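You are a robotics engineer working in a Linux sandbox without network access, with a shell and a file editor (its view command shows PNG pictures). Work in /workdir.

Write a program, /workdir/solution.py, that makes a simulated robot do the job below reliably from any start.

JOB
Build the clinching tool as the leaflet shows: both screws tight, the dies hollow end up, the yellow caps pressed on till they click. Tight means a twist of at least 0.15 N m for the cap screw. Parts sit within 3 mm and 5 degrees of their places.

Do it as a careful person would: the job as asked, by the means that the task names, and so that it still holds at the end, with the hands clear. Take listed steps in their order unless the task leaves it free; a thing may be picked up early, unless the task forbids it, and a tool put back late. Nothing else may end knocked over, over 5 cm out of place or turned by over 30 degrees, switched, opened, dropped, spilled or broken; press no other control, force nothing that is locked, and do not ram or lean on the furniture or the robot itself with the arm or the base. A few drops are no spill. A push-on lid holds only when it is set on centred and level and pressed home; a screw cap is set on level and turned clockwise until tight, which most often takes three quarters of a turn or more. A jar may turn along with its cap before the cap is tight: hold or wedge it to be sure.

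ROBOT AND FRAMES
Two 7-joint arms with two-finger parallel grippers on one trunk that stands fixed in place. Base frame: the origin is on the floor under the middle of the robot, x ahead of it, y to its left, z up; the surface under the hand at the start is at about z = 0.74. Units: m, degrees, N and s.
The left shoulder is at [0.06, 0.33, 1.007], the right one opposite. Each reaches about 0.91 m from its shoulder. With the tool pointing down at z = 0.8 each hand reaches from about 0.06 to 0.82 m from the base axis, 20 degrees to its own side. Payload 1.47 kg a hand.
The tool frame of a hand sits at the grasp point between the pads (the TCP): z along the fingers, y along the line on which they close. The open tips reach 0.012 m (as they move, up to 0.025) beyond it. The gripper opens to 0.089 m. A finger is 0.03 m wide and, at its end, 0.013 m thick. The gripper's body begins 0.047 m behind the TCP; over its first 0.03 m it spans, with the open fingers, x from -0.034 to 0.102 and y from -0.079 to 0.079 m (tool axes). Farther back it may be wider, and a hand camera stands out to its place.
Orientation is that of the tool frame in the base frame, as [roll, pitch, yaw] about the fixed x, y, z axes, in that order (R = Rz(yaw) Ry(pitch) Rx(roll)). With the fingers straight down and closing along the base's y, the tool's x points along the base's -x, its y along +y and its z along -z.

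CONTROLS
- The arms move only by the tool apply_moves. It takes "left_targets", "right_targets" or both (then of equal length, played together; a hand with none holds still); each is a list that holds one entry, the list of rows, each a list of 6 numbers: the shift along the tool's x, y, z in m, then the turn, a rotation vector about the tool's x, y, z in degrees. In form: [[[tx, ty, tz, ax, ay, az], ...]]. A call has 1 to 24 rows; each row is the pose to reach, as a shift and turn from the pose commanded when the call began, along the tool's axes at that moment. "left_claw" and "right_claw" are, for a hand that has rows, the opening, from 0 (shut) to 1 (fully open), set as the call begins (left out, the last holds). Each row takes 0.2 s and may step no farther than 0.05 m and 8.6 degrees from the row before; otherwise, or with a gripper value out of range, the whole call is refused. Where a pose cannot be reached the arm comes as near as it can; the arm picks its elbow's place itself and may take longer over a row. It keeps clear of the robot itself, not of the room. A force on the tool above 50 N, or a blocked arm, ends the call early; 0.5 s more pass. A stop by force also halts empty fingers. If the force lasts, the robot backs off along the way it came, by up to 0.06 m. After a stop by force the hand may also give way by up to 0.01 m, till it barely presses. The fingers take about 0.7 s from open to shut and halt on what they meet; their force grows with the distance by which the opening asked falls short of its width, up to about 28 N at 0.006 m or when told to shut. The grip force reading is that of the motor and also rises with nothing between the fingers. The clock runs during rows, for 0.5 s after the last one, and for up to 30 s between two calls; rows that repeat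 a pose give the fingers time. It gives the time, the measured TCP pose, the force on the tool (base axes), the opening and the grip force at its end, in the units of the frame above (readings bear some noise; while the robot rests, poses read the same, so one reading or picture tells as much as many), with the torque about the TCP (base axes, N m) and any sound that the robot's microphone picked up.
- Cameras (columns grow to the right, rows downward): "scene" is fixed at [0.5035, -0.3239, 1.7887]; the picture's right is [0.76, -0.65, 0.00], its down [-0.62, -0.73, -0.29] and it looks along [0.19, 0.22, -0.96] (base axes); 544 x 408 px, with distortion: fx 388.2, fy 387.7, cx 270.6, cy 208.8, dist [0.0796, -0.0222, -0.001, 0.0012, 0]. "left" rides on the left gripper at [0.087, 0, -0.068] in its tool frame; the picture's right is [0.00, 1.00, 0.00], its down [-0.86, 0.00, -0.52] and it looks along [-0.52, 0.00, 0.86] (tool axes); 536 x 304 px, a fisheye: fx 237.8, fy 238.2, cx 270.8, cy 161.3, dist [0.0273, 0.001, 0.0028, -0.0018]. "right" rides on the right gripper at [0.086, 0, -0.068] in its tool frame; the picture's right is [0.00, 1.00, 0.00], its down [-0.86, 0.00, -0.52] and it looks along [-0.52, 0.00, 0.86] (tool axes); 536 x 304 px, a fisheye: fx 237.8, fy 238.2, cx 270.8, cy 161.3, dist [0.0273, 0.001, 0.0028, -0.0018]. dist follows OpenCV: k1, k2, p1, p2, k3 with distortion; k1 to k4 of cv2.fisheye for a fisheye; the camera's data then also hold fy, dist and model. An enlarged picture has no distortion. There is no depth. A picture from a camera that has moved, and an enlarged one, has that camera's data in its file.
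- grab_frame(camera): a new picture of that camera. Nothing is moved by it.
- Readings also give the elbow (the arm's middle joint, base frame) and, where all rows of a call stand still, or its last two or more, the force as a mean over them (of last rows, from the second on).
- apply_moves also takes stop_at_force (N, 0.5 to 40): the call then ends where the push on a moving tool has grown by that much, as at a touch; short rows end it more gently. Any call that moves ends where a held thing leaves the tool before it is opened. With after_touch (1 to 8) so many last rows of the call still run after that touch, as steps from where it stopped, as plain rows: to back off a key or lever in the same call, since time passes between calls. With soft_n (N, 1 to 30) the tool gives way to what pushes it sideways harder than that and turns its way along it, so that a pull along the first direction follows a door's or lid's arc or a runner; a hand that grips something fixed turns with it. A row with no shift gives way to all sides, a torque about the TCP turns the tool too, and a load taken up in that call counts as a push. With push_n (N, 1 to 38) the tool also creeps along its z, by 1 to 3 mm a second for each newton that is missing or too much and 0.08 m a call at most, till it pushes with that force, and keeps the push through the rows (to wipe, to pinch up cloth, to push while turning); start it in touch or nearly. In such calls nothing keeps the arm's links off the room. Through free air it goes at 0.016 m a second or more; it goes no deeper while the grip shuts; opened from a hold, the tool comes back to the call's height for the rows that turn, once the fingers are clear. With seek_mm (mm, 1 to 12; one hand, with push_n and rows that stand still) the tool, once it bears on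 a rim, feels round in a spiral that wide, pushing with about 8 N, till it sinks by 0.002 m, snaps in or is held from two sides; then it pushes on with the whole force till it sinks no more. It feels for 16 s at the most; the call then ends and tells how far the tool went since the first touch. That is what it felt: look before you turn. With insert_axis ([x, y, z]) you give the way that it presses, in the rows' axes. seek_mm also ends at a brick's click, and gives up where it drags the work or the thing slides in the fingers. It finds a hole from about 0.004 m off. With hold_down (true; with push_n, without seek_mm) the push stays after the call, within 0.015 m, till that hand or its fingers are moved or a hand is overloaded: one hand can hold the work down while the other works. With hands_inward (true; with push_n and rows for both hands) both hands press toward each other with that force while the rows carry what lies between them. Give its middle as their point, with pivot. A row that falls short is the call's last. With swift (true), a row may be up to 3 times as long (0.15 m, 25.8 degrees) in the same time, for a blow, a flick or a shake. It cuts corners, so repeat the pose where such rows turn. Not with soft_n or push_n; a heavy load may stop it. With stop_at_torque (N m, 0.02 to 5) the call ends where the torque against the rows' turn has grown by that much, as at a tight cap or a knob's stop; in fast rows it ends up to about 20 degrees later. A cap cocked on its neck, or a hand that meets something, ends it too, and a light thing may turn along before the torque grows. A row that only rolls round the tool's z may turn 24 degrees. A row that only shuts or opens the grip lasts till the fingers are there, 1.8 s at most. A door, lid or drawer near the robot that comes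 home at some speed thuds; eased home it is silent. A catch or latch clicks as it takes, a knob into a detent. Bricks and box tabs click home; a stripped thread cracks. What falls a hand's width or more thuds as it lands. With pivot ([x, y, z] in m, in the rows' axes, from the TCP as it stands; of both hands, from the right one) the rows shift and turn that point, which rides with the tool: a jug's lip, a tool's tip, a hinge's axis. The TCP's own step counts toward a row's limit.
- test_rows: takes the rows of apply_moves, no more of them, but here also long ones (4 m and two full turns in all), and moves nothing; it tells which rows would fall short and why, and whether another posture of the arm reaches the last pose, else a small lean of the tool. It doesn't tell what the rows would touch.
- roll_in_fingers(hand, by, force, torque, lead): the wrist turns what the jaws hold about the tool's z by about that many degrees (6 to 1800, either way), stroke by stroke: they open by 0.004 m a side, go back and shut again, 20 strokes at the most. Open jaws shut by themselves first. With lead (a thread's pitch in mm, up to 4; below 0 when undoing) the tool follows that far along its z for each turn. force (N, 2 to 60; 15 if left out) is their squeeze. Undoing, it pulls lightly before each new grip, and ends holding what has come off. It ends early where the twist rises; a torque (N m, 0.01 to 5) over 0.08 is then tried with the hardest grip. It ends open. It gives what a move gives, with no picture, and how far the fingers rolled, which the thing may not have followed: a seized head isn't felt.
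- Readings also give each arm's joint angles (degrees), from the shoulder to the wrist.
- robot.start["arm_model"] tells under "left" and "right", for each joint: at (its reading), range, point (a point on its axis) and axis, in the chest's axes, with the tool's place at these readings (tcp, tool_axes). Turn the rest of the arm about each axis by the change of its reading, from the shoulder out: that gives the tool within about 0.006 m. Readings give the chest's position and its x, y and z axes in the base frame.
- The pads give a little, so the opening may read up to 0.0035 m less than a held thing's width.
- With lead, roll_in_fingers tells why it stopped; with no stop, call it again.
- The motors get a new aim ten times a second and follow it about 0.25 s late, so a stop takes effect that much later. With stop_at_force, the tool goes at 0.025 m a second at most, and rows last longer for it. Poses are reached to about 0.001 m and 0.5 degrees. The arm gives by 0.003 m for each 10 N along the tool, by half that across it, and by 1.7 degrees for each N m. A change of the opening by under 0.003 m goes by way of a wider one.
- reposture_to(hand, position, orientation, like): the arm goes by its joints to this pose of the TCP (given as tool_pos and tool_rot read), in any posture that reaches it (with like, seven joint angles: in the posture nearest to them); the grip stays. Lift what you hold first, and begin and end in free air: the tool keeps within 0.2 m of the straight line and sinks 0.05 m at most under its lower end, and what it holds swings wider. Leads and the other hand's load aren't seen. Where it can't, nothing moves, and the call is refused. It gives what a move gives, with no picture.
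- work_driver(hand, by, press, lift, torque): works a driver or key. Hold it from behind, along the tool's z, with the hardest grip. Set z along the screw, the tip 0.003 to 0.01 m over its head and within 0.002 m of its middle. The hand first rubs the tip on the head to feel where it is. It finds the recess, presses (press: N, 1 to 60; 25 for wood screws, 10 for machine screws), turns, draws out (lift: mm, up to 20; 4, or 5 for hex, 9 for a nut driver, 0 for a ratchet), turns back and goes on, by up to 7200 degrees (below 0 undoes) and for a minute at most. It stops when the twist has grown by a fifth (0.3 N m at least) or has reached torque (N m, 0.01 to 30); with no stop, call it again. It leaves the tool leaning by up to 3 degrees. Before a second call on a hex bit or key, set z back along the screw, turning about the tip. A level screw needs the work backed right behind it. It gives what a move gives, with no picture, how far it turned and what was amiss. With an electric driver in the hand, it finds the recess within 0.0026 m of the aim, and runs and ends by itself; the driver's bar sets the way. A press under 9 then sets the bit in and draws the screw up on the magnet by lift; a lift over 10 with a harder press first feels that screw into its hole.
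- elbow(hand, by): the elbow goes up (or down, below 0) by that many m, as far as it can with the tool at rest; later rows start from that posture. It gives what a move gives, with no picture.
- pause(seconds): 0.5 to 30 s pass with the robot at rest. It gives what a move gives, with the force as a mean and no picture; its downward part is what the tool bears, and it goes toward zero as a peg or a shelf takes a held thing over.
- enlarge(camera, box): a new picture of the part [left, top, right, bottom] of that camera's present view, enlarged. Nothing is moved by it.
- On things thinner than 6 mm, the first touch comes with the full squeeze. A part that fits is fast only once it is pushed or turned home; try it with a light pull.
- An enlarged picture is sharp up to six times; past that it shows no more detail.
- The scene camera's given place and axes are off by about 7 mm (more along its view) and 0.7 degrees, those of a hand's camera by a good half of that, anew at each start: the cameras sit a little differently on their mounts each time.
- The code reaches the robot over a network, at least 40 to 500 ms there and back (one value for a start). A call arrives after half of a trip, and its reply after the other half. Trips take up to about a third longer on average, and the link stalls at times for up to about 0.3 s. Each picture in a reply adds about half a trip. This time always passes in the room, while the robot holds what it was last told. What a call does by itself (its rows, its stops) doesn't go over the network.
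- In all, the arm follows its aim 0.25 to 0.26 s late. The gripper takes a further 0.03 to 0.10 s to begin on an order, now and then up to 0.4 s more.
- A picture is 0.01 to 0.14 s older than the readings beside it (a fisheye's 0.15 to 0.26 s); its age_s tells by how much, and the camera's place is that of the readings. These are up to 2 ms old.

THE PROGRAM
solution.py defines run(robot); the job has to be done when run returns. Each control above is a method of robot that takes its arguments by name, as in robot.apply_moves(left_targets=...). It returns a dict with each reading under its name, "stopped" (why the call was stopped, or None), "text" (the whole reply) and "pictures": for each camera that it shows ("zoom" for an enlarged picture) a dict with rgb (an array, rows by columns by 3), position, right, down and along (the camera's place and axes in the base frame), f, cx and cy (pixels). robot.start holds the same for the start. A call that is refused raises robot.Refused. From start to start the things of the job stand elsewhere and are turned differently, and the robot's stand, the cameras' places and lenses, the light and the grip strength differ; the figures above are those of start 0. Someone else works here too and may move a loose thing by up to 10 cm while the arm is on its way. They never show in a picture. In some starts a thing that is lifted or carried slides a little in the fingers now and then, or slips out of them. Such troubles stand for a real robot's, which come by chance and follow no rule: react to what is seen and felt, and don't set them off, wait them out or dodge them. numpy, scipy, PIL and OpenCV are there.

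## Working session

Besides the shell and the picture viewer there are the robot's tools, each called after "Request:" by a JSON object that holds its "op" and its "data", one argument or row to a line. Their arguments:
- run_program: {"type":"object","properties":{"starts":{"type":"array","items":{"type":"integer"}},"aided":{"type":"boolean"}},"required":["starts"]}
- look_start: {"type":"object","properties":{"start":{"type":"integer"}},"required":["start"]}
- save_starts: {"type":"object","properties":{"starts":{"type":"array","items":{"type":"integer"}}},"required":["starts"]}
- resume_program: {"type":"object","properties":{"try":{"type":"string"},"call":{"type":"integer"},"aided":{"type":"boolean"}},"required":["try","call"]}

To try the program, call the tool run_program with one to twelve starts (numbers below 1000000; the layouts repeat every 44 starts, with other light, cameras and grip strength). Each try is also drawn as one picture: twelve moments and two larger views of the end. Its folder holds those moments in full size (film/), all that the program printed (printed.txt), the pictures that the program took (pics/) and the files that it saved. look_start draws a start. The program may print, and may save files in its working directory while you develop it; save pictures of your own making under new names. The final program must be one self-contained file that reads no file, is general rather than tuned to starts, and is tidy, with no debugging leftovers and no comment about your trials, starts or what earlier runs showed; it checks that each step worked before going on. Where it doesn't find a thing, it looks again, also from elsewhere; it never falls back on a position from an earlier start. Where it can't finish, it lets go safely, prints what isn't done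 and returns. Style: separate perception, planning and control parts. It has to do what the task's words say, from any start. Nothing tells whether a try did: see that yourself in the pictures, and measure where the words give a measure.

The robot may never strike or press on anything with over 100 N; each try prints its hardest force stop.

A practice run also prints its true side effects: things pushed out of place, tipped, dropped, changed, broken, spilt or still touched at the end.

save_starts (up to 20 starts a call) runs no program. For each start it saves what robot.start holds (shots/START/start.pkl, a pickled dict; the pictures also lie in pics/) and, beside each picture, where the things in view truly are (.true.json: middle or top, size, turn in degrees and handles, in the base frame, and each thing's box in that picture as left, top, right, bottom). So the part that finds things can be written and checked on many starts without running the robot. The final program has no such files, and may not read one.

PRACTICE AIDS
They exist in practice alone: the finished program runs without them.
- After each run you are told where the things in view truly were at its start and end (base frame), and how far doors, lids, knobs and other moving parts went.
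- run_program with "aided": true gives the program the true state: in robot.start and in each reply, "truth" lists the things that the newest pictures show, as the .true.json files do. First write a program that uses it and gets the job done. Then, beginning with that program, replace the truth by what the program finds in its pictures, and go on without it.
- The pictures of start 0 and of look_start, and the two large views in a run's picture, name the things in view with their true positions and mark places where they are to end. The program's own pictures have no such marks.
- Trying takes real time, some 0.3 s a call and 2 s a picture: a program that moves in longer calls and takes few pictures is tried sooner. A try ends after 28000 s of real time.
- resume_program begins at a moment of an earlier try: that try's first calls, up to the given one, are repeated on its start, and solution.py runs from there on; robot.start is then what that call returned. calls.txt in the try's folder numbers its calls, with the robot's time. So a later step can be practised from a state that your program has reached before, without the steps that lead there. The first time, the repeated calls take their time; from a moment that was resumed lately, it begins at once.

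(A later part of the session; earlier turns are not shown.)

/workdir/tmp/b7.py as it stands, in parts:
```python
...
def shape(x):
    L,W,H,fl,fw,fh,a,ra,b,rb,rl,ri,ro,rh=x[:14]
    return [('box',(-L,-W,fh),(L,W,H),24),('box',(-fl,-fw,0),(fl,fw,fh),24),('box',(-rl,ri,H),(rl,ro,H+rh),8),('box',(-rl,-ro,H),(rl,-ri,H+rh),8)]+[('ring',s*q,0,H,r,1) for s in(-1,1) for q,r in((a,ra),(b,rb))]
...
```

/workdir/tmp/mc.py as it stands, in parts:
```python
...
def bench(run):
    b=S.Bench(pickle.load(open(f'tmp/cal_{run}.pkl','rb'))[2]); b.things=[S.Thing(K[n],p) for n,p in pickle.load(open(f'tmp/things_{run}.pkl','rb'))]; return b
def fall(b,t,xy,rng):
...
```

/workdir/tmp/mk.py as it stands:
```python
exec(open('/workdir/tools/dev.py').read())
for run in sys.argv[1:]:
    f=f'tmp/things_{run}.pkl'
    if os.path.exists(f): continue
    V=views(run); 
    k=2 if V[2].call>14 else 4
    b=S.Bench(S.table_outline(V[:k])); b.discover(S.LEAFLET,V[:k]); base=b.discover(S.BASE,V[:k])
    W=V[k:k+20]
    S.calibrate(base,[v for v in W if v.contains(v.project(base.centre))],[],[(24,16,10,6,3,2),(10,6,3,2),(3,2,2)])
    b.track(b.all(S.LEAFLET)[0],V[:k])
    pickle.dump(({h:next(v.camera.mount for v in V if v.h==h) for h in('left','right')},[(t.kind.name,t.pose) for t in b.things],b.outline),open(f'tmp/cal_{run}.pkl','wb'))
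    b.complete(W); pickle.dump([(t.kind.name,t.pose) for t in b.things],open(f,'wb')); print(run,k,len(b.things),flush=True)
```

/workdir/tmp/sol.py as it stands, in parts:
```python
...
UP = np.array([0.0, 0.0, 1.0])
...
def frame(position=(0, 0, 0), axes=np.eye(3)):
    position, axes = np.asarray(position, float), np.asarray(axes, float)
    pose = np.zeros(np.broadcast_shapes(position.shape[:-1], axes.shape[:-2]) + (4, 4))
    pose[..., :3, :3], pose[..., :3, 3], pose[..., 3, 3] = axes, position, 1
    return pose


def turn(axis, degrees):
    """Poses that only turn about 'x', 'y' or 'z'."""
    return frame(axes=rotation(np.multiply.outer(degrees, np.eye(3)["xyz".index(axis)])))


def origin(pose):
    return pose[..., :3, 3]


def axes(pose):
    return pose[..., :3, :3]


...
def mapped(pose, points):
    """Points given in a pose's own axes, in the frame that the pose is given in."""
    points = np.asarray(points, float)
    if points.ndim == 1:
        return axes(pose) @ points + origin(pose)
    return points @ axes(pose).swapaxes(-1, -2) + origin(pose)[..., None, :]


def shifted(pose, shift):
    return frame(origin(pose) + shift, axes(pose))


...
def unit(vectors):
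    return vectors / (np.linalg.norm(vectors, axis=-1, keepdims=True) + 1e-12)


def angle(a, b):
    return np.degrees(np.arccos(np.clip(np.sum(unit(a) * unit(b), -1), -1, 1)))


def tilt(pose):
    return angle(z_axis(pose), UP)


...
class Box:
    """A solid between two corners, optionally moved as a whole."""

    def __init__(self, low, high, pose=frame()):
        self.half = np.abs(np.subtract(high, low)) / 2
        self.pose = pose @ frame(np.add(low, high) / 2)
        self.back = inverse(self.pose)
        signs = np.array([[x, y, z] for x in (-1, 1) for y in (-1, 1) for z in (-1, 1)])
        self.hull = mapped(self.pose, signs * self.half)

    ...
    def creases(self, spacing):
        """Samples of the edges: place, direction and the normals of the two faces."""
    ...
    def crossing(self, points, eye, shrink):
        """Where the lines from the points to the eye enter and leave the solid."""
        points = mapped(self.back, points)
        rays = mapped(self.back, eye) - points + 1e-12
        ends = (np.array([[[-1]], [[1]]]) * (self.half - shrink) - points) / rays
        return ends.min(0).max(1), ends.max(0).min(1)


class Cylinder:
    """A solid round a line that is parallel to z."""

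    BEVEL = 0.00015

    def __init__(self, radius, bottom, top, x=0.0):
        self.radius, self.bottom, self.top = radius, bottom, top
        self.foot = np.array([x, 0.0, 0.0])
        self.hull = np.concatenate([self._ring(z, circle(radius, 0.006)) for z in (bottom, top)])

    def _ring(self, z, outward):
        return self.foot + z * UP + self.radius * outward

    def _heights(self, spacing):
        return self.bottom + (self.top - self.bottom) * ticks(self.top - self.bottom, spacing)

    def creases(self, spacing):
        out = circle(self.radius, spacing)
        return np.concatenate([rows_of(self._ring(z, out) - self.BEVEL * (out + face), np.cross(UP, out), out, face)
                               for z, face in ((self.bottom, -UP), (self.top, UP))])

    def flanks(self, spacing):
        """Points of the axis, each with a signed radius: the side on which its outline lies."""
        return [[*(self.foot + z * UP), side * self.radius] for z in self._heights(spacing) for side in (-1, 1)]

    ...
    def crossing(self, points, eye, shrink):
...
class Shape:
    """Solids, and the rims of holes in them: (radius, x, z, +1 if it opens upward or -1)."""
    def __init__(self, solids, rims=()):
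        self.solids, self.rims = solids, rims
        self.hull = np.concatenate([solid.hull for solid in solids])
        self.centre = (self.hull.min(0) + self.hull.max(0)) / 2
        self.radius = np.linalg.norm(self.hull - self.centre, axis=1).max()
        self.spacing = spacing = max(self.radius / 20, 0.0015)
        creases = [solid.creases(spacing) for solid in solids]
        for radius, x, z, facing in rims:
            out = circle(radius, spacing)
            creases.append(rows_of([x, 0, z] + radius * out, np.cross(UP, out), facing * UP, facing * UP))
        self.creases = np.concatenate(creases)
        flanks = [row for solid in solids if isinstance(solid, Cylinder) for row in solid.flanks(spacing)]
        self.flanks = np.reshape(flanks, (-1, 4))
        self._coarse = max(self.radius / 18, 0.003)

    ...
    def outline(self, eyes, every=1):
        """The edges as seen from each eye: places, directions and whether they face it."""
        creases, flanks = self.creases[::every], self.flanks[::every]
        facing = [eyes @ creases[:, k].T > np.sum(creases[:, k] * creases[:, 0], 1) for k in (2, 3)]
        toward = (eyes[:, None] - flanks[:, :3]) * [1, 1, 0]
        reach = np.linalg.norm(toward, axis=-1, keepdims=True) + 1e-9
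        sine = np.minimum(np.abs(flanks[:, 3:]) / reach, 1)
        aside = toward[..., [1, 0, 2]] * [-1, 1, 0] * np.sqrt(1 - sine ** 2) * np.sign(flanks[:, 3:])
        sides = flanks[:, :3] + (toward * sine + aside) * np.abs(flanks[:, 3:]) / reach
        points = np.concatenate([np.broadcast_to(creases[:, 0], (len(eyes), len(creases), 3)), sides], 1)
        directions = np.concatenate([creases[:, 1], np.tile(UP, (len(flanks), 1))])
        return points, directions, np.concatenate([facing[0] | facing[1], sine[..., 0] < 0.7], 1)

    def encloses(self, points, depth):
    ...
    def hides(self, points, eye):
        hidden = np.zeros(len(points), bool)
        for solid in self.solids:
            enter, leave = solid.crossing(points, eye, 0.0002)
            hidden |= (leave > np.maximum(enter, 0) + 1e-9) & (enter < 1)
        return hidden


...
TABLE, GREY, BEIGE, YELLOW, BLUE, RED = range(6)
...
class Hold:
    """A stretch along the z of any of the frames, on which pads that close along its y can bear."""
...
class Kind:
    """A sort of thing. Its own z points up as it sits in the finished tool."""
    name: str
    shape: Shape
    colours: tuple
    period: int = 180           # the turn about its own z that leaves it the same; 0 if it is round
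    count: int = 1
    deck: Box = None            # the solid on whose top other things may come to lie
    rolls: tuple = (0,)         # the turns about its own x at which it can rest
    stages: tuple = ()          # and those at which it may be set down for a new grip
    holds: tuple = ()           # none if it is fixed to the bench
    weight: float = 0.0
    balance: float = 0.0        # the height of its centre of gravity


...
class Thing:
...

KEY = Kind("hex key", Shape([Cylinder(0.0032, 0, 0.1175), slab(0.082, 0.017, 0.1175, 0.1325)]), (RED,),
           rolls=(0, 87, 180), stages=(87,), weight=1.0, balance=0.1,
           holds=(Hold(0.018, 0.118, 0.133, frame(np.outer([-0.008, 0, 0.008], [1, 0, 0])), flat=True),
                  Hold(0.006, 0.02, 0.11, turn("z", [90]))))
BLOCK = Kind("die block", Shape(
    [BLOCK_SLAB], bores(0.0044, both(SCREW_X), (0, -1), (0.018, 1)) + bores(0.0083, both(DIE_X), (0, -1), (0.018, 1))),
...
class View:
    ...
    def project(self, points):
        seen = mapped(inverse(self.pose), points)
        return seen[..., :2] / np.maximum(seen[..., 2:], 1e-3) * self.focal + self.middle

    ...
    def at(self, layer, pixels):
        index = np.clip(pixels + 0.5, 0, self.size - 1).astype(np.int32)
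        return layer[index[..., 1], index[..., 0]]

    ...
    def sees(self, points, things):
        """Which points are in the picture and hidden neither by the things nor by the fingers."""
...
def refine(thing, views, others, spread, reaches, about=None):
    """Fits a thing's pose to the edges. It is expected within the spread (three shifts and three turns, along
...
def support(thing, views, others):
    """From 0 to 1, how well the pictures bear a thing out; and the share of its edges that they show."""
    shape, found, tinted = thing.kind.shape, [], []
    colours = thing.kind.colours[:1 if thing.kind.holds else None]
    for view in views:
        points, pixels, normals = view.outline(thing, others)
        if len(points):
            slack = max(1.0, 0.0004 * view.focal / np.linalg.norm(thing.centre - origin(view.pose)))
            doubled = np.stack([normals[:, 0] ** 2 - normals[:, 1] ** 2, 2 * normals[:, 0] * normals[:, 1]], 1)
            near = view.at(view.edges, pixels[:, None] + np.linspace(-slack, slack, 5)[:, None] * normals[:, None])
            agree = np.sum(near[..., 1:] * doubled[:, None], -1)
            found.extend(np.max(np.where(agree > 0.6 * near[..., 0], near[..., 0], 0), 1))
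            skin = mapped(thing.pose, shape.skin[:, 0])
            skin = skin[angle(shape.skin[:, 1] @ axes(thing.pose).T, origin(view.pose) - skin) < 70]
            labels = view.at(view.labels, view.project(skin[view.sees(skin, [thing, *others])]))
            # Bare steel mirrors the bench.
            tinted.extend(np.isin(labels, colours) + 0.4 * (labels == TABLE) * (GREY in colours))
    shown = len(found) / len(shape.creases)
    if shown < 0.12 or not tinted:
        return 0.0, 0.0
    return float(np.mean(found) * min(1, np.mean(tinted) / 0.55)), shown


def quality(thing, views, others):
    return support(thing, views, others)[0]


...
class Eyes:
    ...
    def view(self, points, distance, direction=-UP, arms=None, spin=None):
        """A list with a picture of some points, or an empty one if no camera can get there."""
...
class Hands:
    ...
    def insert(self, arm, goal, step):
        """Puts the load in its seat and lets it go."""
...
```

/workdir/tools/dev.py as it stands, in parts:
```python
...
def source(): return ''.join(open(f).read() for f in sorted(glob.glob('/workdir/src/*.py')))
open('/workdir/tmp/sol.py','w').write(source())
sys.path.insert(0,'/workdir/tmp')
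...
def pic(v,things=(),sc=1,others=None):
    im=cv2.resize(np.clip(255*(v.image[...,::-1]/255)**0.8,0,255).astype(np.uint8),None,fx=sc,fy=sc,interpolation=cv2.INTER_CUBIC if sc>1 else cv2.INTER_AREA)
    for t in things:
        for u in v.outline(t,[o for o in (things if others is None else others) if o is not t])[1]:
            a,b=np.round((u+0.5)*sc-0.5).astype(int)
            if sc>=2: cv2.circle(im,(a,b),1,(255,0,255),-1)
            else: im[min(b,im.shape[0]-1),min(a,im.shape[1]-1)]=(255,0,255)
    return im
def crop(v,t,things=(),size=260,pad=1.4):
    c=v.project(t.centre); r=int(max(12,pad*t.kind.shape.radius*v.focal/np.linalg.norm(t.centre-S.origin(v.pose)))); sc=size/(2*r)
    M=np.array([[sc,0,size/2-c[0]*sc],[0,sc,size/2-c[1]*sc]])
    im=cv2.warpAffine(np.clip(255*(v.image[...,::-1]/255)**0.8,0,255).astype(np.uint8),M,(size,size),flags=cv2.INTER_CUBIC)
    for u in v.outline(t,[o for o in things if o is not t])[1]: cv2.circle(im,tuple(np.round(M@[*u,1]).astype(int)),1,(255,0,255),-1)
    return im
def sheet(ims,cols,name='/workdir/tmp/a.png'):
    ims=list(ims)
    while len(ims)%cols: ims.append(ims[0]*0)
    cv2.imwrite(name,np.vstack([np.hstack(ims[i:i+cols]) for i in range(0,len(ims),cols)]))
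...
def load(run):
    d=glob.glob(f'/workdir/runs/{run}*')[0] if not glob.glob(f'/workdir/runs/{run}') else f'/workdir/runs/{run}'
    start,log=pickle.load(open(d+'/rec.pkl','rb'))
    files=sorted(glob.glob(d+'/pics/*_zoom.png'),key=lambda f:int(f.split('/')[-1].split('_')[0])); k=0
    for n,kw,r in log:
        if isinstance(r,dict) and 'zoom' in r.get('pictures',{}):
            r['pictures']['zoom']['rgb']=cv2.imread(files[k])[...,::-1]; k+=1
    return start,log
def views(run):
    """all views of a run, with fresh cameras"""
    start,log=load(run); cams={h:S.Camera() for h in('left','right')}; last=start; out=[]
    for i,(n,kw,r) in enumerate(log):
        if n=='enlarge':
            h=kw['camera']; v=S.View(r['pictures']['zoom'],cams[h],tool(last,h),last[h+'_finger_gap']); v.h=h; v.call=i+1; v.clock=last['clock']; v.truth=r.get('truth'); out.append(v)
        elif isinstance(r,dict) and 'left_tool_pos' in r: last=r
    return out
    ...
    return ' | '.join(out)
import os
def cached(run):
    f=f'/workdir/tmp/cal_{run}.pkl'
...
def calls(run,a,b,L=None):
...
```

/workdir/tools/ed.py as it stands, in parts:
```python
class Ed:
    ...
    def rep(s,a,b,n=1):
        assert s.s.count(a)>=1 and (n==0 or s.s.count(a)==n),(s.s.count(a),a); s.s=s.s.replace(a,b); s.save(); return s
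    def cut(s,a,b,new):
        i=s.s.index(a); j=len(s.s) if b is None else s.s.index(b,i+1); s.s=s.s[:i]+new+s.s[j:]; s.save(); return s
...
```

```bash
cd /workdir; grep -n -A70 "DROP hex" runs/022_start5/trace.txt | cut -c1-170 | head -70; python3 - <<'E'
import pickle
s,log=pickle.load(open('/workdir/runs/022_start8/rec.pkl','rb'))
for i,(n,kw,r) in enumerate(log):
    if isinstance(r,dict) and r.get('stopped') and 'stop_at_force' not in kw and 'stop_at_torque' not in kw: print(i+1,n,r['stopped'][:200])
E
```

```text
70: 468   981 DROP hex key [ 0.455 -0.245  0.877] at 9/15
71- 468   981 TROUBLE the hex key was let go on purpose
72- 468   981 recover done 
73- 481  1000 discover hex key [ 0.5098 -0.2927  0.7606] T100 q0.56 [5.7s]
74- 493  1029 discover hex key [ 0.5096 -0.2925  0.7611] T100 q0.49 [7.7s]
75- 493  1029 plan_move hex key R c12.0 stage[ 0.67 -0.53] T87 w6 b20 lean10/3 spin-1/101 
76- 498  1047 track hex key True q0.64 d(-2.0 1.0 -29.3)mm (0.3 -12.9 -0.5)deg 
77- 498  1047 plan_move hex key R c13.9 stage[ 0.67 -0.53] T87 w6 b8 lean7/7 spin-2/97 
78- 502  1052 track hex key True q0.61 d(-0.1 -0.1 0.0)mm (-0.0 -0.0 0.0)deg 
79- 506  1059 TROUBLE the hex key could not be gripped
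80- 506  1059 recover done 
81- 519  1081 discover hex key [ 0.5094 -0.2925  0.7614] T99 q0.52 [7.1s]
82- 531  1108 discover hex key [ 0.5087 -0.2924  0.7611] T100 q0.54 [7.9s]
83- 531  1108 plan_move hex key R c12.0 stage[ 0.67 -0.53] T87 w6 b20 lean10/3 spin-1/101 
84- 536  1126 track hex key True q0.64 d(-1.3 0.5 -28.9)mm (0.4 -12.5 -0.3)deg 
85- 536  1126 plan_move hex key R c13.9 stage[ 0.67 -0.53] T87 w6 b8 lean7/7 spin-1/97 [3.1s]
86- 540  1133 track hex key True q0.63 d(0.3 0.4 0.0)mm (-0.0 -0.0 -0.2)deg 
87- 548  1145 TROUBLE the hex key could not be gripped
88- 548  1145 recover done 
89- 561  1167 discover hex key [ 0.5098 -0.2924  0.7608] T99 q0.51 [7.0s]
90- 573  1194 discover hex key [ 0.5086 -0.2924  0.7616] T100 q0.54 [4.5s]
91- 573  1194 plan_move hex key R c12.0 stage[ 0.67 -0.53] T87 w6 b20 lean10/3 spin-1/101 
92- 578  1208 track hex key True q0.64 d(-1.1 0.4 -29.3)mm (0.5 -12.5 -0.3)deg 
93- 578  1208 plan_move hex key R c13.9 stage[ 0.67 -0.53] T87 w6 b8 lean7/7 spin-1/97 
94- 582  1214 track hex key True q0.50 d(-0.9 -0.3 0.0)mm (0.0 -0.0 0.1)deg 
95- 588  1224 TROUBLE the hex key could not be gripped
96- 588  1224 recover done 
97- 601  1246 discover hex key [ 0.5096 -0.2924  0.7607] T100 q0.52 [4.9s]
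98- 613  1271 discover hex key [ 0.5099 -0.2923  0.7604] T100 q0.51 [5.7s]
99- 613  1271 plan_move hex key R c12.0 stage[ 0.67 -0.53] T87 w6 b20 lean10/3 spin-1/101 
100- 618  1286 track hex key True q0.60 d(-2.9 0.0 -28.6)mm (0.2 -12.9 -0.2)deg 
101- 618  1286 plan_move hex key R c13.9 stage[ 0.67 -0.53] T87 w6 b8 lean7/7 spin-1/97 [3.0s]
102- 622  1293 track hex key True q0.64 d(0.6 0.4 -0.0)mm (-0.0 -0.0 -0.1)deg 
103- 627  1301 TROUBLE the hex key could not be gripped
104- 627  1301 recover done 
105- 640  1324 discover hex key [ 0.5095 -0.2925  0.7614] T100 q0.52 [4.7s]
106- 653  1349 discover hex key [ 0.5086 -0.2924  0.7611] T99 q0.51 [4.0s]
107- 653  1349 plan_move hex key R c12.0 stage[ 0.67 -0.53] T87 w6 b20 lean9/3 spin-1/101 
108- 658  1362 track hex key True q0.60 d(-1.2 0.3 -28.7)mm (0.4 -12.4 -0.3)deg 
109- 658  1362 plan_move hex key R c13.9 stage[ 0.67 -0.53] T87 w6 b8 lean7/7 spin-1/97 
110- 662  1367 track hex key True q0.65 d(0.0 0.6 -0.0)mm (-0.0 0.0 -0.2)deg 
111 apply_moves stopped in row 2 (right hand): the force on the tool passed its limit at 50 N (the readings are from after the stop); the commanded pose is now the measured one
```

```bash
cd /workdir; head -40 runs/022_start8/trace.txt | cut -c1-170; OMP_NUM_THREADS=1 python3 - <<'E'
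exec(open('/workdir/tools/dev.py').read())
calls('022_start8',100,116)
E
```

```text
   8    14 discover leaflet [0.8162 0.149  0.8728] T0 q0.56 
   8    14 discover base [0.4637 0.06   0.7555] T0 q0.48 
  77   118 track leaflet True q0.92 d(-3.4 -4.5 -0.0)mm (0.0 0.0 0.6)deg 
  77   118 discover rack [0.5702 0.36   0.749 ] T0 q0.84 [3.4s]
  77   118 discover hex key [ 0.4388 -0.3375  0.8083] T2 q0.72 [7.8s]
  77   118 take_stock 18 things [107.8s]
  88   165 discover hex key [ 0.4403 -0.3317  0.8086] T2 q0.72 
  99   188 track key holder True q0.79 d(-0.1 -0.1 0.0)mm (0.0 -0.0 -0.4)deg 
  99   188 plan_move punch plate R c5.9 stage[ 0.66 -0.46] T36 w22 b25 lean20/16 spin-30/15 [16.1s]
 104   212 track punch plate True q0.90 d(-0.4 -0.3 0.1)mm (-0.1 -0.2 -0.0)deg 
 111   226 DROP punch plate [ 0.649 -0.46   0.787] at 11/12
 111   226 TROUBLE the punch plate was let go on purpose
 111   226 recover done 
 111   226 plan_move die block L c1.3 seat w40 b12 lean0/0 spin-20/-56 
 117   237 track die block True q0.94 d(-0.6 -0.1 0.0)mm (0.0 0.0 0.0)deg 
 124   252 fit_in_hand q0.93 d(-0.1 -0.1 -0.7)mm (0.0 -0.0 -0.1)deg 
 129   258 lower short 0.7 calls 3 F[-0.1 -0.2 -5.7]  
 133   263 find_on_seat die block q0.93 d(0.3 0.8 -0.3)mm (0.2 0.1 0.0)deg 
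 133   263 plan_move cap screw L c1.8 seat w13 b7 lean0/0 spin-11/8 
 137   269 track cap screw True q0.84 d(-0.0 0.3 -0.0)mm (-0.0 0.0 -0.0)deg 
 145   284 DROP cap screw [0.496 0.035 0.819] at 8/10
 145   284 TROUBLE the cap screw was let go on purpose
 145   284 recover done 
 159   310 discover punch plate none [9.8s]
 159   310 find_on_seat cap screw none 
 159   310 discover cap screw [0.4943 0.0317 0.7873] T1 q0.79 [6.4s]
 159   310 plan_move cap screw L c1.7 seat w13 b7 lean1/0 spin3/8 
 164   336 track cap screw True q0.82 d(-0.6 0.2 0.1)mm (0.1 0.5 0.0)deg 
 170   346 fit_in_hand q0.83 d(-0.3 0.0 0.1)mm (-0.1 -0.6 -0.0)deg 
 176   355 lower short -0.5 calls 3 F[-1.66  2.08  3.96]  
 180   359 find_on_seat cap screw q0.85 d(-0.3 -0.5 -0.7)mm (0.3 -0.2 0.0)deg 
 180   359 plan_move cap screw L c1.8 seat w13 b7 lean0/0 spin16/0 
 184   366 track cap screw True q0.80 d(-0.3 0.4 0.0)mm (-0.0 0.0 -0.0)deg 
 191   379 fit_in_hand q0.80 d(0.0 -0.0 -0.1)mm (-0.2 0.0 -0.0)deg 
 196   387 lower short -0.6 calls 3 F[-1.41  0.76  4.25]  
 200   391 find_on_seat cap screw q0.78 d(-0.3 -0.5 -0.9)mm (0.3 -0.2 0.0)deg 
 247   472 find_on_seat cap screw q0.82 d(0.1 -0.2 -5.2)mm (0.1 0.0 0.0)deg 
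 247   472 run_down calls 47 
 286   542 find_on_seat cap screw q0.80 d(-0.1 0.1 -5.1)mm (-0.0 -0.1 -0.0)deg 
 286   542 run_down calls 39 
100 test_rows {}
101 test_rows {}
102 210 r app 21 0.5322 -0.0833 0.8663 F-0.4 -0.1 -0.6 Tz0.01 g33.7/0 claw=0.38  
103 212 r app 2 0.5322 -0.0833 0.8663 F-0.2 -0.1 -0.2 Tz0.04 g33.7/0 claw=0.38  
104 enlarge {}
105 213 r app 2 0.5326 -0.0840 0.8481 F-0.3 -0.8 0.0 Tz0.00 g33.7/0   
106 215 r app 10 0.5323 -0.0833 0.8128 F0.1 0.6 0.3 Tz0.02 g33.7/0 force=5  
107 217 r app 3 0.5324 -0.0834 0.8130 F0.1 -0.2 1.3 Tz0.01 g22.0/28 claw=0.0  
108 219 r app 5 0.5322 -0.0833 0.8245 F0.9 0.5 -5.4 Tz0.00 g22.0/28 force=14  
109 224 r app 21 0.6310 -0.3988 0.8174 F0.3 0.3 -5.3 Tz-0.04 g22.0/28   
110 225 r app 3 0.6282 -0.4601 0.8110 F-0.1 0.0 -4.3 Tz0.02 g22.0/28   
111 226 r app 4 0.6294 -0.4603 0.8135 F0.8 0.2 -0.3 Tz0.00 g33.7/0 claw=0.38 the force on the tool passed its limit a 
112 231 r app 18 0.3796 -0.5494 1.1009 F-1.1 0.4 -0.2 Tz0.00 g88.7/0 claw=1.0  
113 232 r rep 0 0.3804 -0.5496 1.1000 F-0.4 -0.6 -0.5 Tz0.00 g88.7/0   
114 test_rows {}
115 test_rows {}
116 237 l app 15 0.4147 0.4838 0.8285 F-0.1 -0.1 0.0 Tz-0.02 g52.0/0 claw=0.58  
```

```bash
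cd /workdir; cat tmp/o1.txt tmp/o2.txt; ls runs/022_start8 runs/022_start8/film; OMP_NUM_THREADS=1 python3 - <<'E'
exec(open('/workdir/tools/dev.py').read())
V=views('022_start8')
W=[v for v in V if v.call<80]
sheet([pic(v,(),0.7) if v.image.shape==W[4].image.shape else cv2.resize(pic(v,(),0.7),pic(W[4],(),0.7).shape[1::-1]) for v in [W[2],W[3],W[12],W[13]]],2)
for t in W[3].truth: print(t['name'],t['centre'],t['yaw'],t['tilt'])
E
```

```text
Traceback (most recent call last):
  File "/workdir/tmp/mk.py", line 5, in <module>
    V=views(run);
  File "<string>", line 52, in views
AttributeError: module 'sol' has no attribute 'Camera'
runs/022_start8:
calls.txt
film
film.png
pics
printed.txt
rec.pkl
solution.py
trace.txt

runs/022_start8/film:
00_0s.png
01_56s.png
02_103s.png
03_205s.png
04_289s.png
05_455s.png
06_627s.png
07_916s.png
08_1072s.png
09_1330s.png
10_1557s.png
11_1821s.png
die block [0.415, 0.485, 0.749] 3.0 0
clinch die [0.301, 0.172, 0.755] -120.0 0
guide pillar [0.466, 0.236, 0.792] -93.0 0
die spring [0.756, -0.168, 0.762] -3.0 0
clinch die [0.446, 0.317, 0.755] -82.0 0
guide pillar [0.668, 0.479, 0.792] 92.0 0
die spring [0.343, 0.086, 0.762] -164.0 0
punch plate [0.535, -0.084, 0.782] -95.0 0
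cap screw [0.635, 0.26, 0.756] -180.0 0
stop cap [0.725, -0.111, 0.75] -107.0 0
cap screw [0.652, 0.366, 0.756] -150.0 0
stop cap [0.307, -0.158, 0.75] 10.0 0
t-handle hex key [0.44, -0.332, 0.811] -90.0 1
leaflet [0.815, 0.143, 0.873] -98.0 0
```

View /workdir/tmp/a.png

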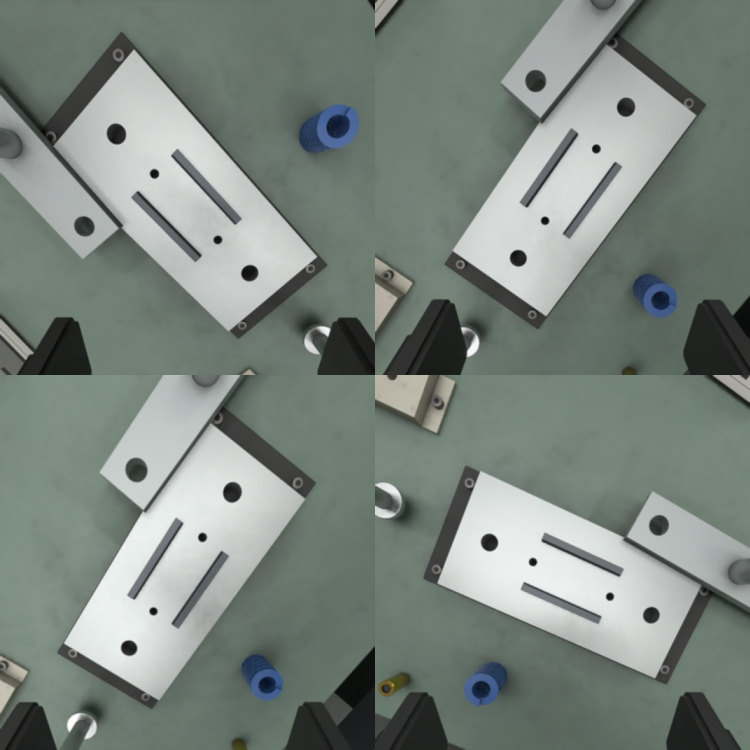

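```bash
cd /workdir; python3 - <<'E'
s=open('tools/dev.py').read()
s=s.replace("open('/workdir/tmp/sol.py','w').write(source())","import os\nif open('/workdir/tmp/sol.py').read()!=source(): open('/workdir/tmp/sol.py.%d'%os.getpid(),'w').write(source()); os.replace('/workdir/tmp/sol.py.%d'%os.getpid(),'/workdir/tmp/sol.py')")
open('tools/dev.py','w').write(s)
E
cat tools/ed.py; pgrep -af mk.py; (OMP_NUM_THREADS=1 python3 tmp/mk.py 022_start3 > tmp/o1.txt 2>&1 &) ; OMP_NUM_THREADS=1 python3 - <<'E'
exec(open('/workdir/tools/dev.py').read())
ims=[]
for run,cs in (('022_start3',[357,361,365,373,403,427]),('022_start5',[485,489,493,498,502,531])):
    V=views(run)
    for c in cs:
        v=min(V,key=lambda v:abs(v.call-c)); im=pic(v,(),1); h,w=im.shape[:2]; s=400/max(h,w)
        im=cv2.resize(im,None,fx=s,fy=s,interpolation=cv2.INTER_AREA); o=np.zeros((400,400,3),np.uint8); o[:im.shape[0],:im.shape[1]]=im; ims.append(o)
        print(run,v.call,[ (t['centre'],t['yaw'],t['tilt'],t['size']) for t in v.truth if 'key' in t['name']])
sheet(ims,3)
E
```

```text
class Ed:
    def __init__(s,name):
        import glob; s.p=glob.glob(f'/workdir/src/{name}*')[0]; s.s=open(s.p).read()
    def rep(s,a,b,n=1):
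        assert s.s.count(a)>=1 and (n==0 or s.s.count(a)==n),(s.s.count(a),a); s.s=s.s.replace(a,b); s.save(); return s
    def cut(s,a,b,new):
        i=s.s.index(a); j=len(s.s) if b is None else s.s.index(b,i+1); s.s=s.s[:i]+new+s.s[j:]; s.save(); return s
    def save(s): open(s.p,'w').write(s.s)
022_start3 357 [([0.573, 0.02, 0.773], -93.0, 112, [0.084, 0.018, 0.134])]
022_start3 361 [([0.573, 0.02, 0.773], -93.0, 112, [0.084, 0.018, 0.134])]
022_start3 365 [([0.573, 0.02, 0.773], -93.0, 112, [0.084, 0.018, 0.134])]
022_start3 373 [([0.573, 0.02, 0.773], -93.0, 112, [0.084, 0.018, 0.134])]
022_start3 403 [([0.429, -0.464, 0.749], 180.0, 90, [0.084, 0.018, 0.134])]
022_start3 427 [([0.429, -0.464, 0.749], 180.0, 90, [0.084, 0.018, 0.134])]
022_start5 485 [([0.511, -0.292, 0.761], -86.0, 100, [0.084, 0.018, 0.134])]
022_start5 489 [([0.511, -0.292, 0.761], -86.0, 100, [0.084, 0.018, 0.134])]
022_start5 493 [([0.511, -0.292, 0.761], -86.0, 100, [0.084, 0.018, 0.134])]
022_start5 498 [([0.511, -0.292, 0.761], -86.0, 100, [0.084, 0.018, 0.134])]
022_start5 502 [([0.511, -0.292, 0.761], -86.0, 100, [0.084, 0.018, 0.134])]
022_start5 531 [([0.511, -0.292, 0.761], -86.0, 100, [0.084, 0.018, 0.134])]
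```

View /workdir/tmp/a.png

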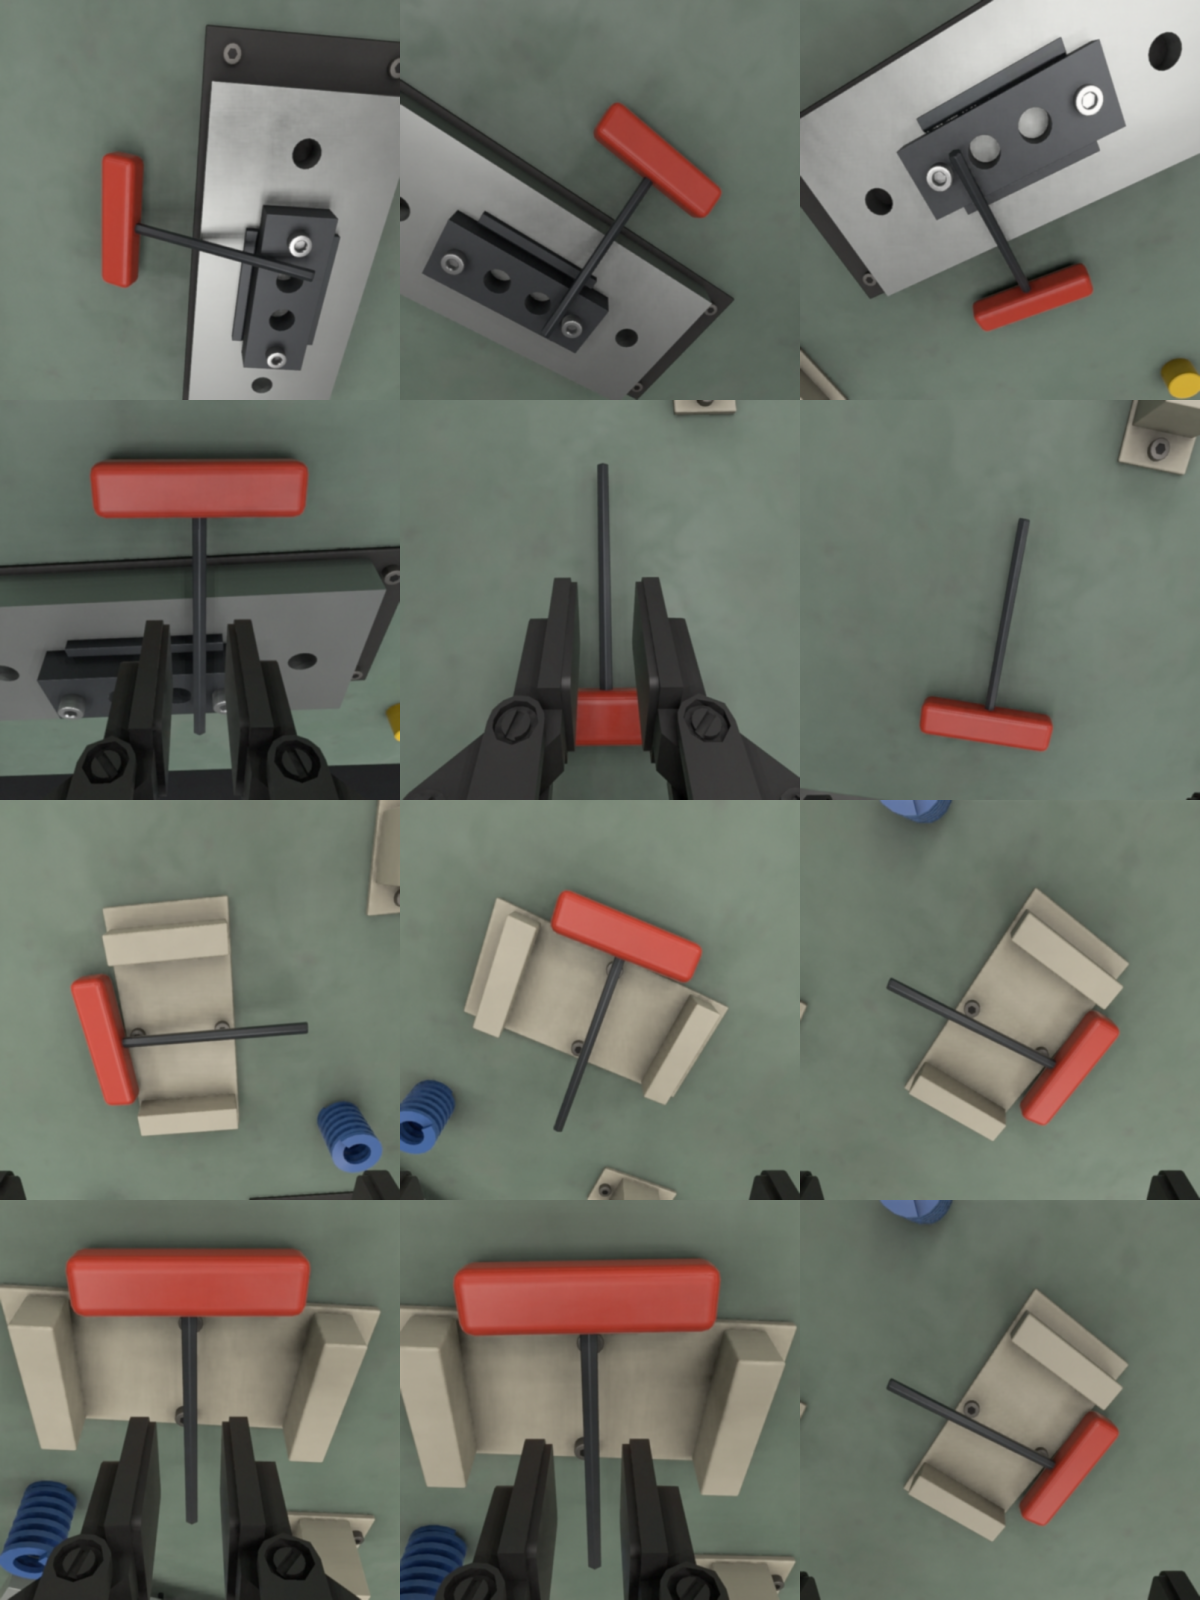

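```bash
cd /workdir; cp -r src tmp/src_022; python3 - <<'E'
import sys; sys.path.insert(0,'tools')
from ed import Ed
a=Ed('a_')
a.rep('''    def __init__(self, low, high, pose=frame()):
        self.half = np.abs(np.subtract(high, low)) / 2
''','''    def __init__(self, low, high, pose=frame(), rounding=0.0):
        self.half, self.rounding = np.abs(np.subtract(high, low)) / 2, rounding
''')
a.rep('''    BEVEL = 0.00015

    def __init__(self, radius, bottom, top, x=0.0):
        self.radius, self.bottom, self.top = radius, bottom, top
''','''    BEVEL = 0.00015

    def __init__(self, radius, bottom, top, x=0.0):
        self.radius, self.bottom, self.top, self.rounding = radius, bottom, top, 0.0
''')
a.rep('''        creases = [solid.creases(spacing) for solid in solids]
        for radius''','''        creases = [solid.creases(spacing) for solid in solids]
        rounding = np.repeat([solid.rounding for solid in solids], [len(samples) for samples in creases])
        for radius''')
a.rep('''        self.creases = np.concatenate(creases)
''','''        self.creases = np.concatenate(creases)
        self.rounding = np.pad(rounding, (0, len(self.creases) - len(rounding)))
''')
a.rep('''        creases, flanks = self.creases[::every], self.flanks[::every]
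        facing = [eyes @ creases[:, k].T > np.sum(creases[:, k] * creases[:, 0], 1) for k in (2, 3)]
''','''        creases, rounding, flanks = self.creases[::every], self.rounding[::every, None], self.flanks[::every]
        places = creases[:, 0] - rounding * (creases[:, 2] + creases[:, 3])
        first, second = (eyes @ creases[:, k].T > np.sum(creases[:, k] * places, 1) for k in (2, 3))
        places, facing = np.broadcast_to(places, (len(eyes), *places.shape)), first | second
        if rounding.any():      # a rounded edge shows only where the line of sight grazes it
            out = unit(np.cross(creases[:, 1], eyes[:, None] - places))
            places = places + rounding * out * np.sign(np.sum(out * (creases[:, 2] + creases[:, 3]), -1, keepdims=True))
            facing &= ~(first & second & (rounding[:, 0] > 0))
''')
a.rep('''        points = np.concatenate([np.broadcast_to(creases[:, 0], (len(eyes), len(creases), 3)), sides], 1)
        directions = np.concatenate([creases[:, 1], np.tile(UP, (len(flanks), 1))])
        return points, directions, np.concatenate([facing[0] | facing[1], sine[..., 0] < 0.7], 1)
''','''        directions = np.concatenate([creases[:, 1], np.tile(UP, (len(flanks), 1))])
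        return np.concatenate([places, sides], 1), directions, np.concatenate([facing, sine[..., 0] < 0.7], 1)
''')
a.rep("solid.crossing(points, eye, 0.0002)","solid.crossing(points, eye, 0.0002 + 0.35 * solid.rounding)")
b=Ed('b_')
b.cut('KEY = Kind("hex key"','BLOCK = Kind(','''KEY = Kind("hex key", Shape([Cylinder(0.0032, 0, 0.116), Box((-0.042, -0.009, 0.116), (0.042, 0.009, 0.134), rounding=0.003)]),
           (RED,), bare=0.116, rolls=(0, 87, 90, 180), stages=(90,), weight=1.0, balance=0.1,
           holds=(Hold(0.018, 0.118, 0.133, frame(np.outer([-0.008, 0, 0.008], [1, 0, 0])), flat=True),
                  Hold(0.006, 0.02, 0.11, turn("z", [90]))))
''')
b.rep('''    count: int = 1
''','''    count: int = 1
    bare: float = -1.0          # below this height it is bare steel, whatever its colour
''')
c=Ed('c_')
c.rep('''            skin = mapped(thing.pose, shape.skin[:, 0])
            skin = skin[angle(shape.skin[:, 1] @ axes(thing.pose).T, origin(view.pose) - skin) < 70]
            labels = view.at(view.labels, view.project(skin[view.sees(skin, [thing, *others])]))
            # Bare steel mirrors the bench.
            tinted.extend(np.isin(labels, colours) + 0.4 * (labels == TABLE) * (GREY in colours))
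''','''            keep = angle(shape.skin[:, 1] @ axes(thing.pose).T, origin(view.pose) - skin) < 70
            keep[keep] = view.sees(skin[keep], [thing, *others])
            labels = view.at(view.labels, view.project(skin[keep]))
            right = np.where(bare[keep], labels == GREY, np.isin(labels, colours))
            tinted.extend(right + 0.4 * (labels == TABLE) * (GREY in colours))      # steel mirrors the bench
''')
c.rep('''    colours = thing.kind.colours[:1 if thing.kind.holds else None]
''','''    colours = thing.kind.colours[:1 if thing.kind.holds else None]
    skin, bare = mapped(thing.pose, shape.skin[:, 0]), shape.skin[:, 0, 2] < thing.kind.bare
''')
E
grep -n "deck=\|Kind(" src/b_*.py | head -30; cat tmp/o1.txt tmp/o2.txt
cat > tmp/k6.py <<'E'
exec(open('/workdir/tools/dev.py').read())
import dataclasses
sets=[]
for run,cs,c,yaw,tl in (('022_start3',[357,361,365,373],[0.573,0.02,0.773],-93,112),('022_start3',[403,420,423,427],[0.429,-0.464,0.749],180,90),('022_start5',[485,489,493,498,502],[0.511,-0.292,0.761],-86,100),('022_start5',None,None,None,0),('022_start3',None,None,None,0)):
    V,b,base=cached(run)
    if cs is None:
        W=[v for v in V if 78<v.call<104]; x=[t for t in W[-1].truth if 'key' in t['name']][0]; c,yaw=x['centre'],x['yaw']
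    else: W=[min(V,key=lambda v:abs(v.call-k)) for k in cs]
    best=None
    for sg in 1,-1:
        P=S.turn('z',yaw)@S.turn('x',sg*tl); t=S.Thing(S.KEY,S.shifted(P,np.array(c)-S.mapped(P,S.KEY.shape.centre)))
        K={k.name:k for k in (*S.KINDS,S.BASE,S.LEAFLET)}
        oth=[S.Thing(K[n],p) for n,p in pickle.load(open(f'tmp/things_{run}.pkl','rb')) if n=='key holder']
        S.refine(t,W,oth,[.003]*3+[3]*3,(10,6,3,2)); q=S.quality(t,W,oth)
        if best is None or q>best[0]: best=q,t
    print(run,[v.call for v in W],'q%.2f'%best[0],best[1].centre,c,S.tilt(best[1].pose)); sets.append((W,best[1],oth))
def trial(L=0.134,h=0.018,w=0.018,l=0.084,r=0.003,s=0.0032):
    k=dataclasses.replace(S.KEY,shape=S.Shape([S.Cylinder(s,0,L-h),S.Box((-l/2,-w/2,L-h),(l/2,w/2,L),rounding=r)])); qs=[]
    for W,t,oth in sets:
        u=S.Thing(k,t.pose); S.refine(u,W,oth,[.003]*3+[3]*3,(6,3,2)); qs.append(S.quality(u,W,oth))
    return np.round(qs,2),round(np.mean(qs),3)
for n,vals in dict(L=[.132,.133,.134,.135],h=[.016,.017,.019,.02],r=[.001,.002,.004,.005],s=[.003,.0034],l=[.083,.085],w=[.017,.019]).items():
    for x in vals: print(n,x,*trial(**{n:x}))
sheet([crop(v,t,oth,300,1.1) for W,t,oth in sets[:4] for v in W[:4]],4)
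E
OMP_NUM_THREADS=1 python3 tmp/k6.py
```

```text
79:BASE = Kind("base", Shape(
82:    (GREY,), deck=BASE_SLAB)
83:LEAFLET = Kind("leaflet", Shape(
87:RACK = Kind("rack", Shape([slab(0.272, 0.046, 0, 0.003), RACK_SLAB]), (BEIGE,), deck=RACK_SLAB)
88:REST = Kind("rest", Shape([REST_FOOT] + [slab(0.0155, 0.0655, 0.0037, 0.0256, x) for x in both(0.056)]),
89:            (BEIGE,), deck=REST_FOOT)
90:HOLDER = Kind("key holder", Shape([slab(0.0635, 0.0353, 0, 0.003), slab(0.0318, 0.0318, 0.003, 0.0495)], bores(0.0042, [0], (0.0495, 1))), (BEIGE,))
92:KEY = Kind("hex key", Shape([Cylinder(0.0032, 0, 0.116), Box((-0.042, -0.009, 0.116), (0.042, 0.009, 0.134), rounding=0.003)]),
96:BLOCK = Kind("die block", Shape(
98:    (GREY,), deck=BLOCK_SLAB, rolls=(0, 90), stages=(0, 45), weight=4.9, balance=0.009,
100:SCREW = Kind("cap screw", Shape([Cylinder(0.0038, 0, 0.024), Cylinder(0.0065, 0.024, 0.032)], bores(0.0036, [0], (0.032, 1))),
104:DIE = Kind("die", Shape([Cylinder(0.008, 0, 0.03)], bores(0.0045, [0], (0.03, 1))),
107:PILLAR = Kind("pillar", Shape([Cylinder(0.008, 0, 0.02), Cylinder(0.016, 0.02, 0.025), Cylinder(0.008, 0.025, 0.0965),
111:SPRING = Kind("spring", Shape([Cylinder(0.0155, 0, 0.044)], bores(0.0086, [0], (0, -1), (0.044, 1))),
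114:PLATE = Kind("punch plate", Shape(
118:    (GREY,), deck=PLATE_SLAB, rolls=(0, 36, 90, 111, 180), stages=(36, 150), weight=4.6, balance=0.011,
121:CAP = Kind("yellow cap", Shape([Cylinder(0.013, 0, 0.0195)], bores(0.008, [0], (0, -1))),
175:    return Kind("gripper", Shape(gripper(gap)[:6]), (GREY,))
022_start3 4 18
022_start5 4 18
022_start4 4 18
022_start3 [357, 361, 365, 373] q0.62 [0.5733 0.0205 0.7729] [0.573, 0.02, 0.773] 111.68984828318919
022_start3 [403, 420, 424, 427] q0.69 [ 0.4296 -0.4642  0.7492] [0.429, -0.464, 0.749] 89.75333958818618
022_start5 [485, 489, 493, 498, 502] q0.68 [ 0.5109 -0.2924  0.7604] [0.511, -0.292, 0.761] 100.02965772317164
022_start5 [81, 85, 88, 93, 98, 102] q0.71 [ 0.3908 -0.3822  0.8086] [0.39, -0.382, 0.811] 1.3127607420467966
022_start3 [79, 83, 87, 91, 95, 99, 102] q0.72 [ 0.4904 -0.3316  0.8091] [0.49, -0.332, 0.811] 1.3757538465038255
L 0.132 [0.6  0.69 0.64 0.75 0.71] 0.675
L 0.133 [0.69 0.74 0.68 0.74 0.72] 0.713
L 0.134 [0.62 0.69 0.68 0.72 0.72] 0.686
L 0.135 [0.58 0.65 0.55 0.73 0.71] 0.645
h 0.016 [0.61 0.69 0.61 0.67 0.67] 0.65
h 0.017 [0.62 0.7  0.61 0.74 0.71] 0.675
h 0.019 [0.68 0.69 0.68 0.64 0.65] 0.667
h 0.02 [0.67 0.69 0.65 0.63 0.5 ] 0.629
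r 0.001 [0.6  0.69 0.62 0.59 0.42] 0.582
r 0.002 [0.65 0.68 0.64 0.64 0.56] 0.635
r 0.004 [0.64 0.72 0.69 0.77 0.68] 0.7
r 0.005 [0.64 0.78 0.72 0.74 0.67] 0.709
s 0.003 [0.65 0.69 0.7  0.72 0.68] 0.688
s 0.0034 [0.61 0.66 0.62 0.71 0.68] 0.653
l 0.083 [0.67 0.73 0.75 0.77 0.72] 0.728
l 0.085 [0.61 0.67 0.67 0.69 0.63] 0.654
w 0.017 [0.65 0.72 0.69 0.75 0.62] 0.685
w 0.019 [0.66 0.69 0.64 0.5  0.44] 0.585
```

```bash
cd /workdir; python3 - <<'E'
s=open('tmp/k6.py').read()
i=s.index("for n,vals in dict")
s=s[:i]+'''
p=dict(L=0.133,h=0.018,w=0.018,l=0.083,r=0.004,s=0.0031); best=trial(**p)
for it in range(3):
    for n in p:
        for d in (1,-1):
            while True:
                q=dict(p); q[n]+=d*(0.0001 if n=='s' else 0.0005); r=trial(**q)
                if r[1]>best[1]: p,best=q,r
                else: break
    print({k:round(v*1000,2) for k,v in p.items()},best,flush=True)
L,h,w,l,r,s_=p.values()
k=dataclasses.replace(S.KEY,shape=S.Shape([S.Cylinder(s_,0,L-h),S.Box((-l/2,-w/2,L-h),(l/2,w/2,L),rounding=r)]))
for W,t,oth in sets:
    t.kind=k; S.refine(t,W,oth,[.003]*3+[3]*3,(6,3,2)); print(t.centre,S.origin(t.pose))
sheet([crop(v,t,oth,300,1.1) for W,t,oth in sets[:4] for v in W[:4]],4)
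'''
open('tmp/k6.py','w').write(s)
E
OMP_NUM_THREADS=1 python3 tmp/k6.py | tail -8
```

```text
{'L': 133.5, 'h': 18.0, 'w': 18.0, 'l': 83.0, 'r': 4.0, 's': 3.1} (array([0.71, 0.77, 0.77, 0.79, 0.73]), np.float64(0.754))
{'L': 133.5, 'h': 18.0, 'w': 18.0, 'l': 83.0, 'r': 4.0, 's': 3.1} (array([0.71, 0.77, 0.77, 0.79, 0.73]), np.float64(0.754))
{'L': 133.5, 'h': 18.0, 'w': 18.0, 'l': 83.0, 'r': 4.0, 's': 3.1} (array([0.71, 0.77, 0.77, 0.79, 0.73]), np.float64(0.754))
[0.5735 0.0205 0.7731] [0.5117 0.024  0.798 ]
[ 0.4296 -0.4639  0.7496] [ 0.4299 -0.3971  0.7491]
[ 0.5107 -0.2924  0.7605] [ 0.445  -0.2966  0.7717]
[ 0.3907 -0.3822  0.8085] [ 0.3916 -0.3809  0.7418]
[ 0.4904 -0.3315  0.8096] [ 0.4907 -0.3304  0.7428]
```

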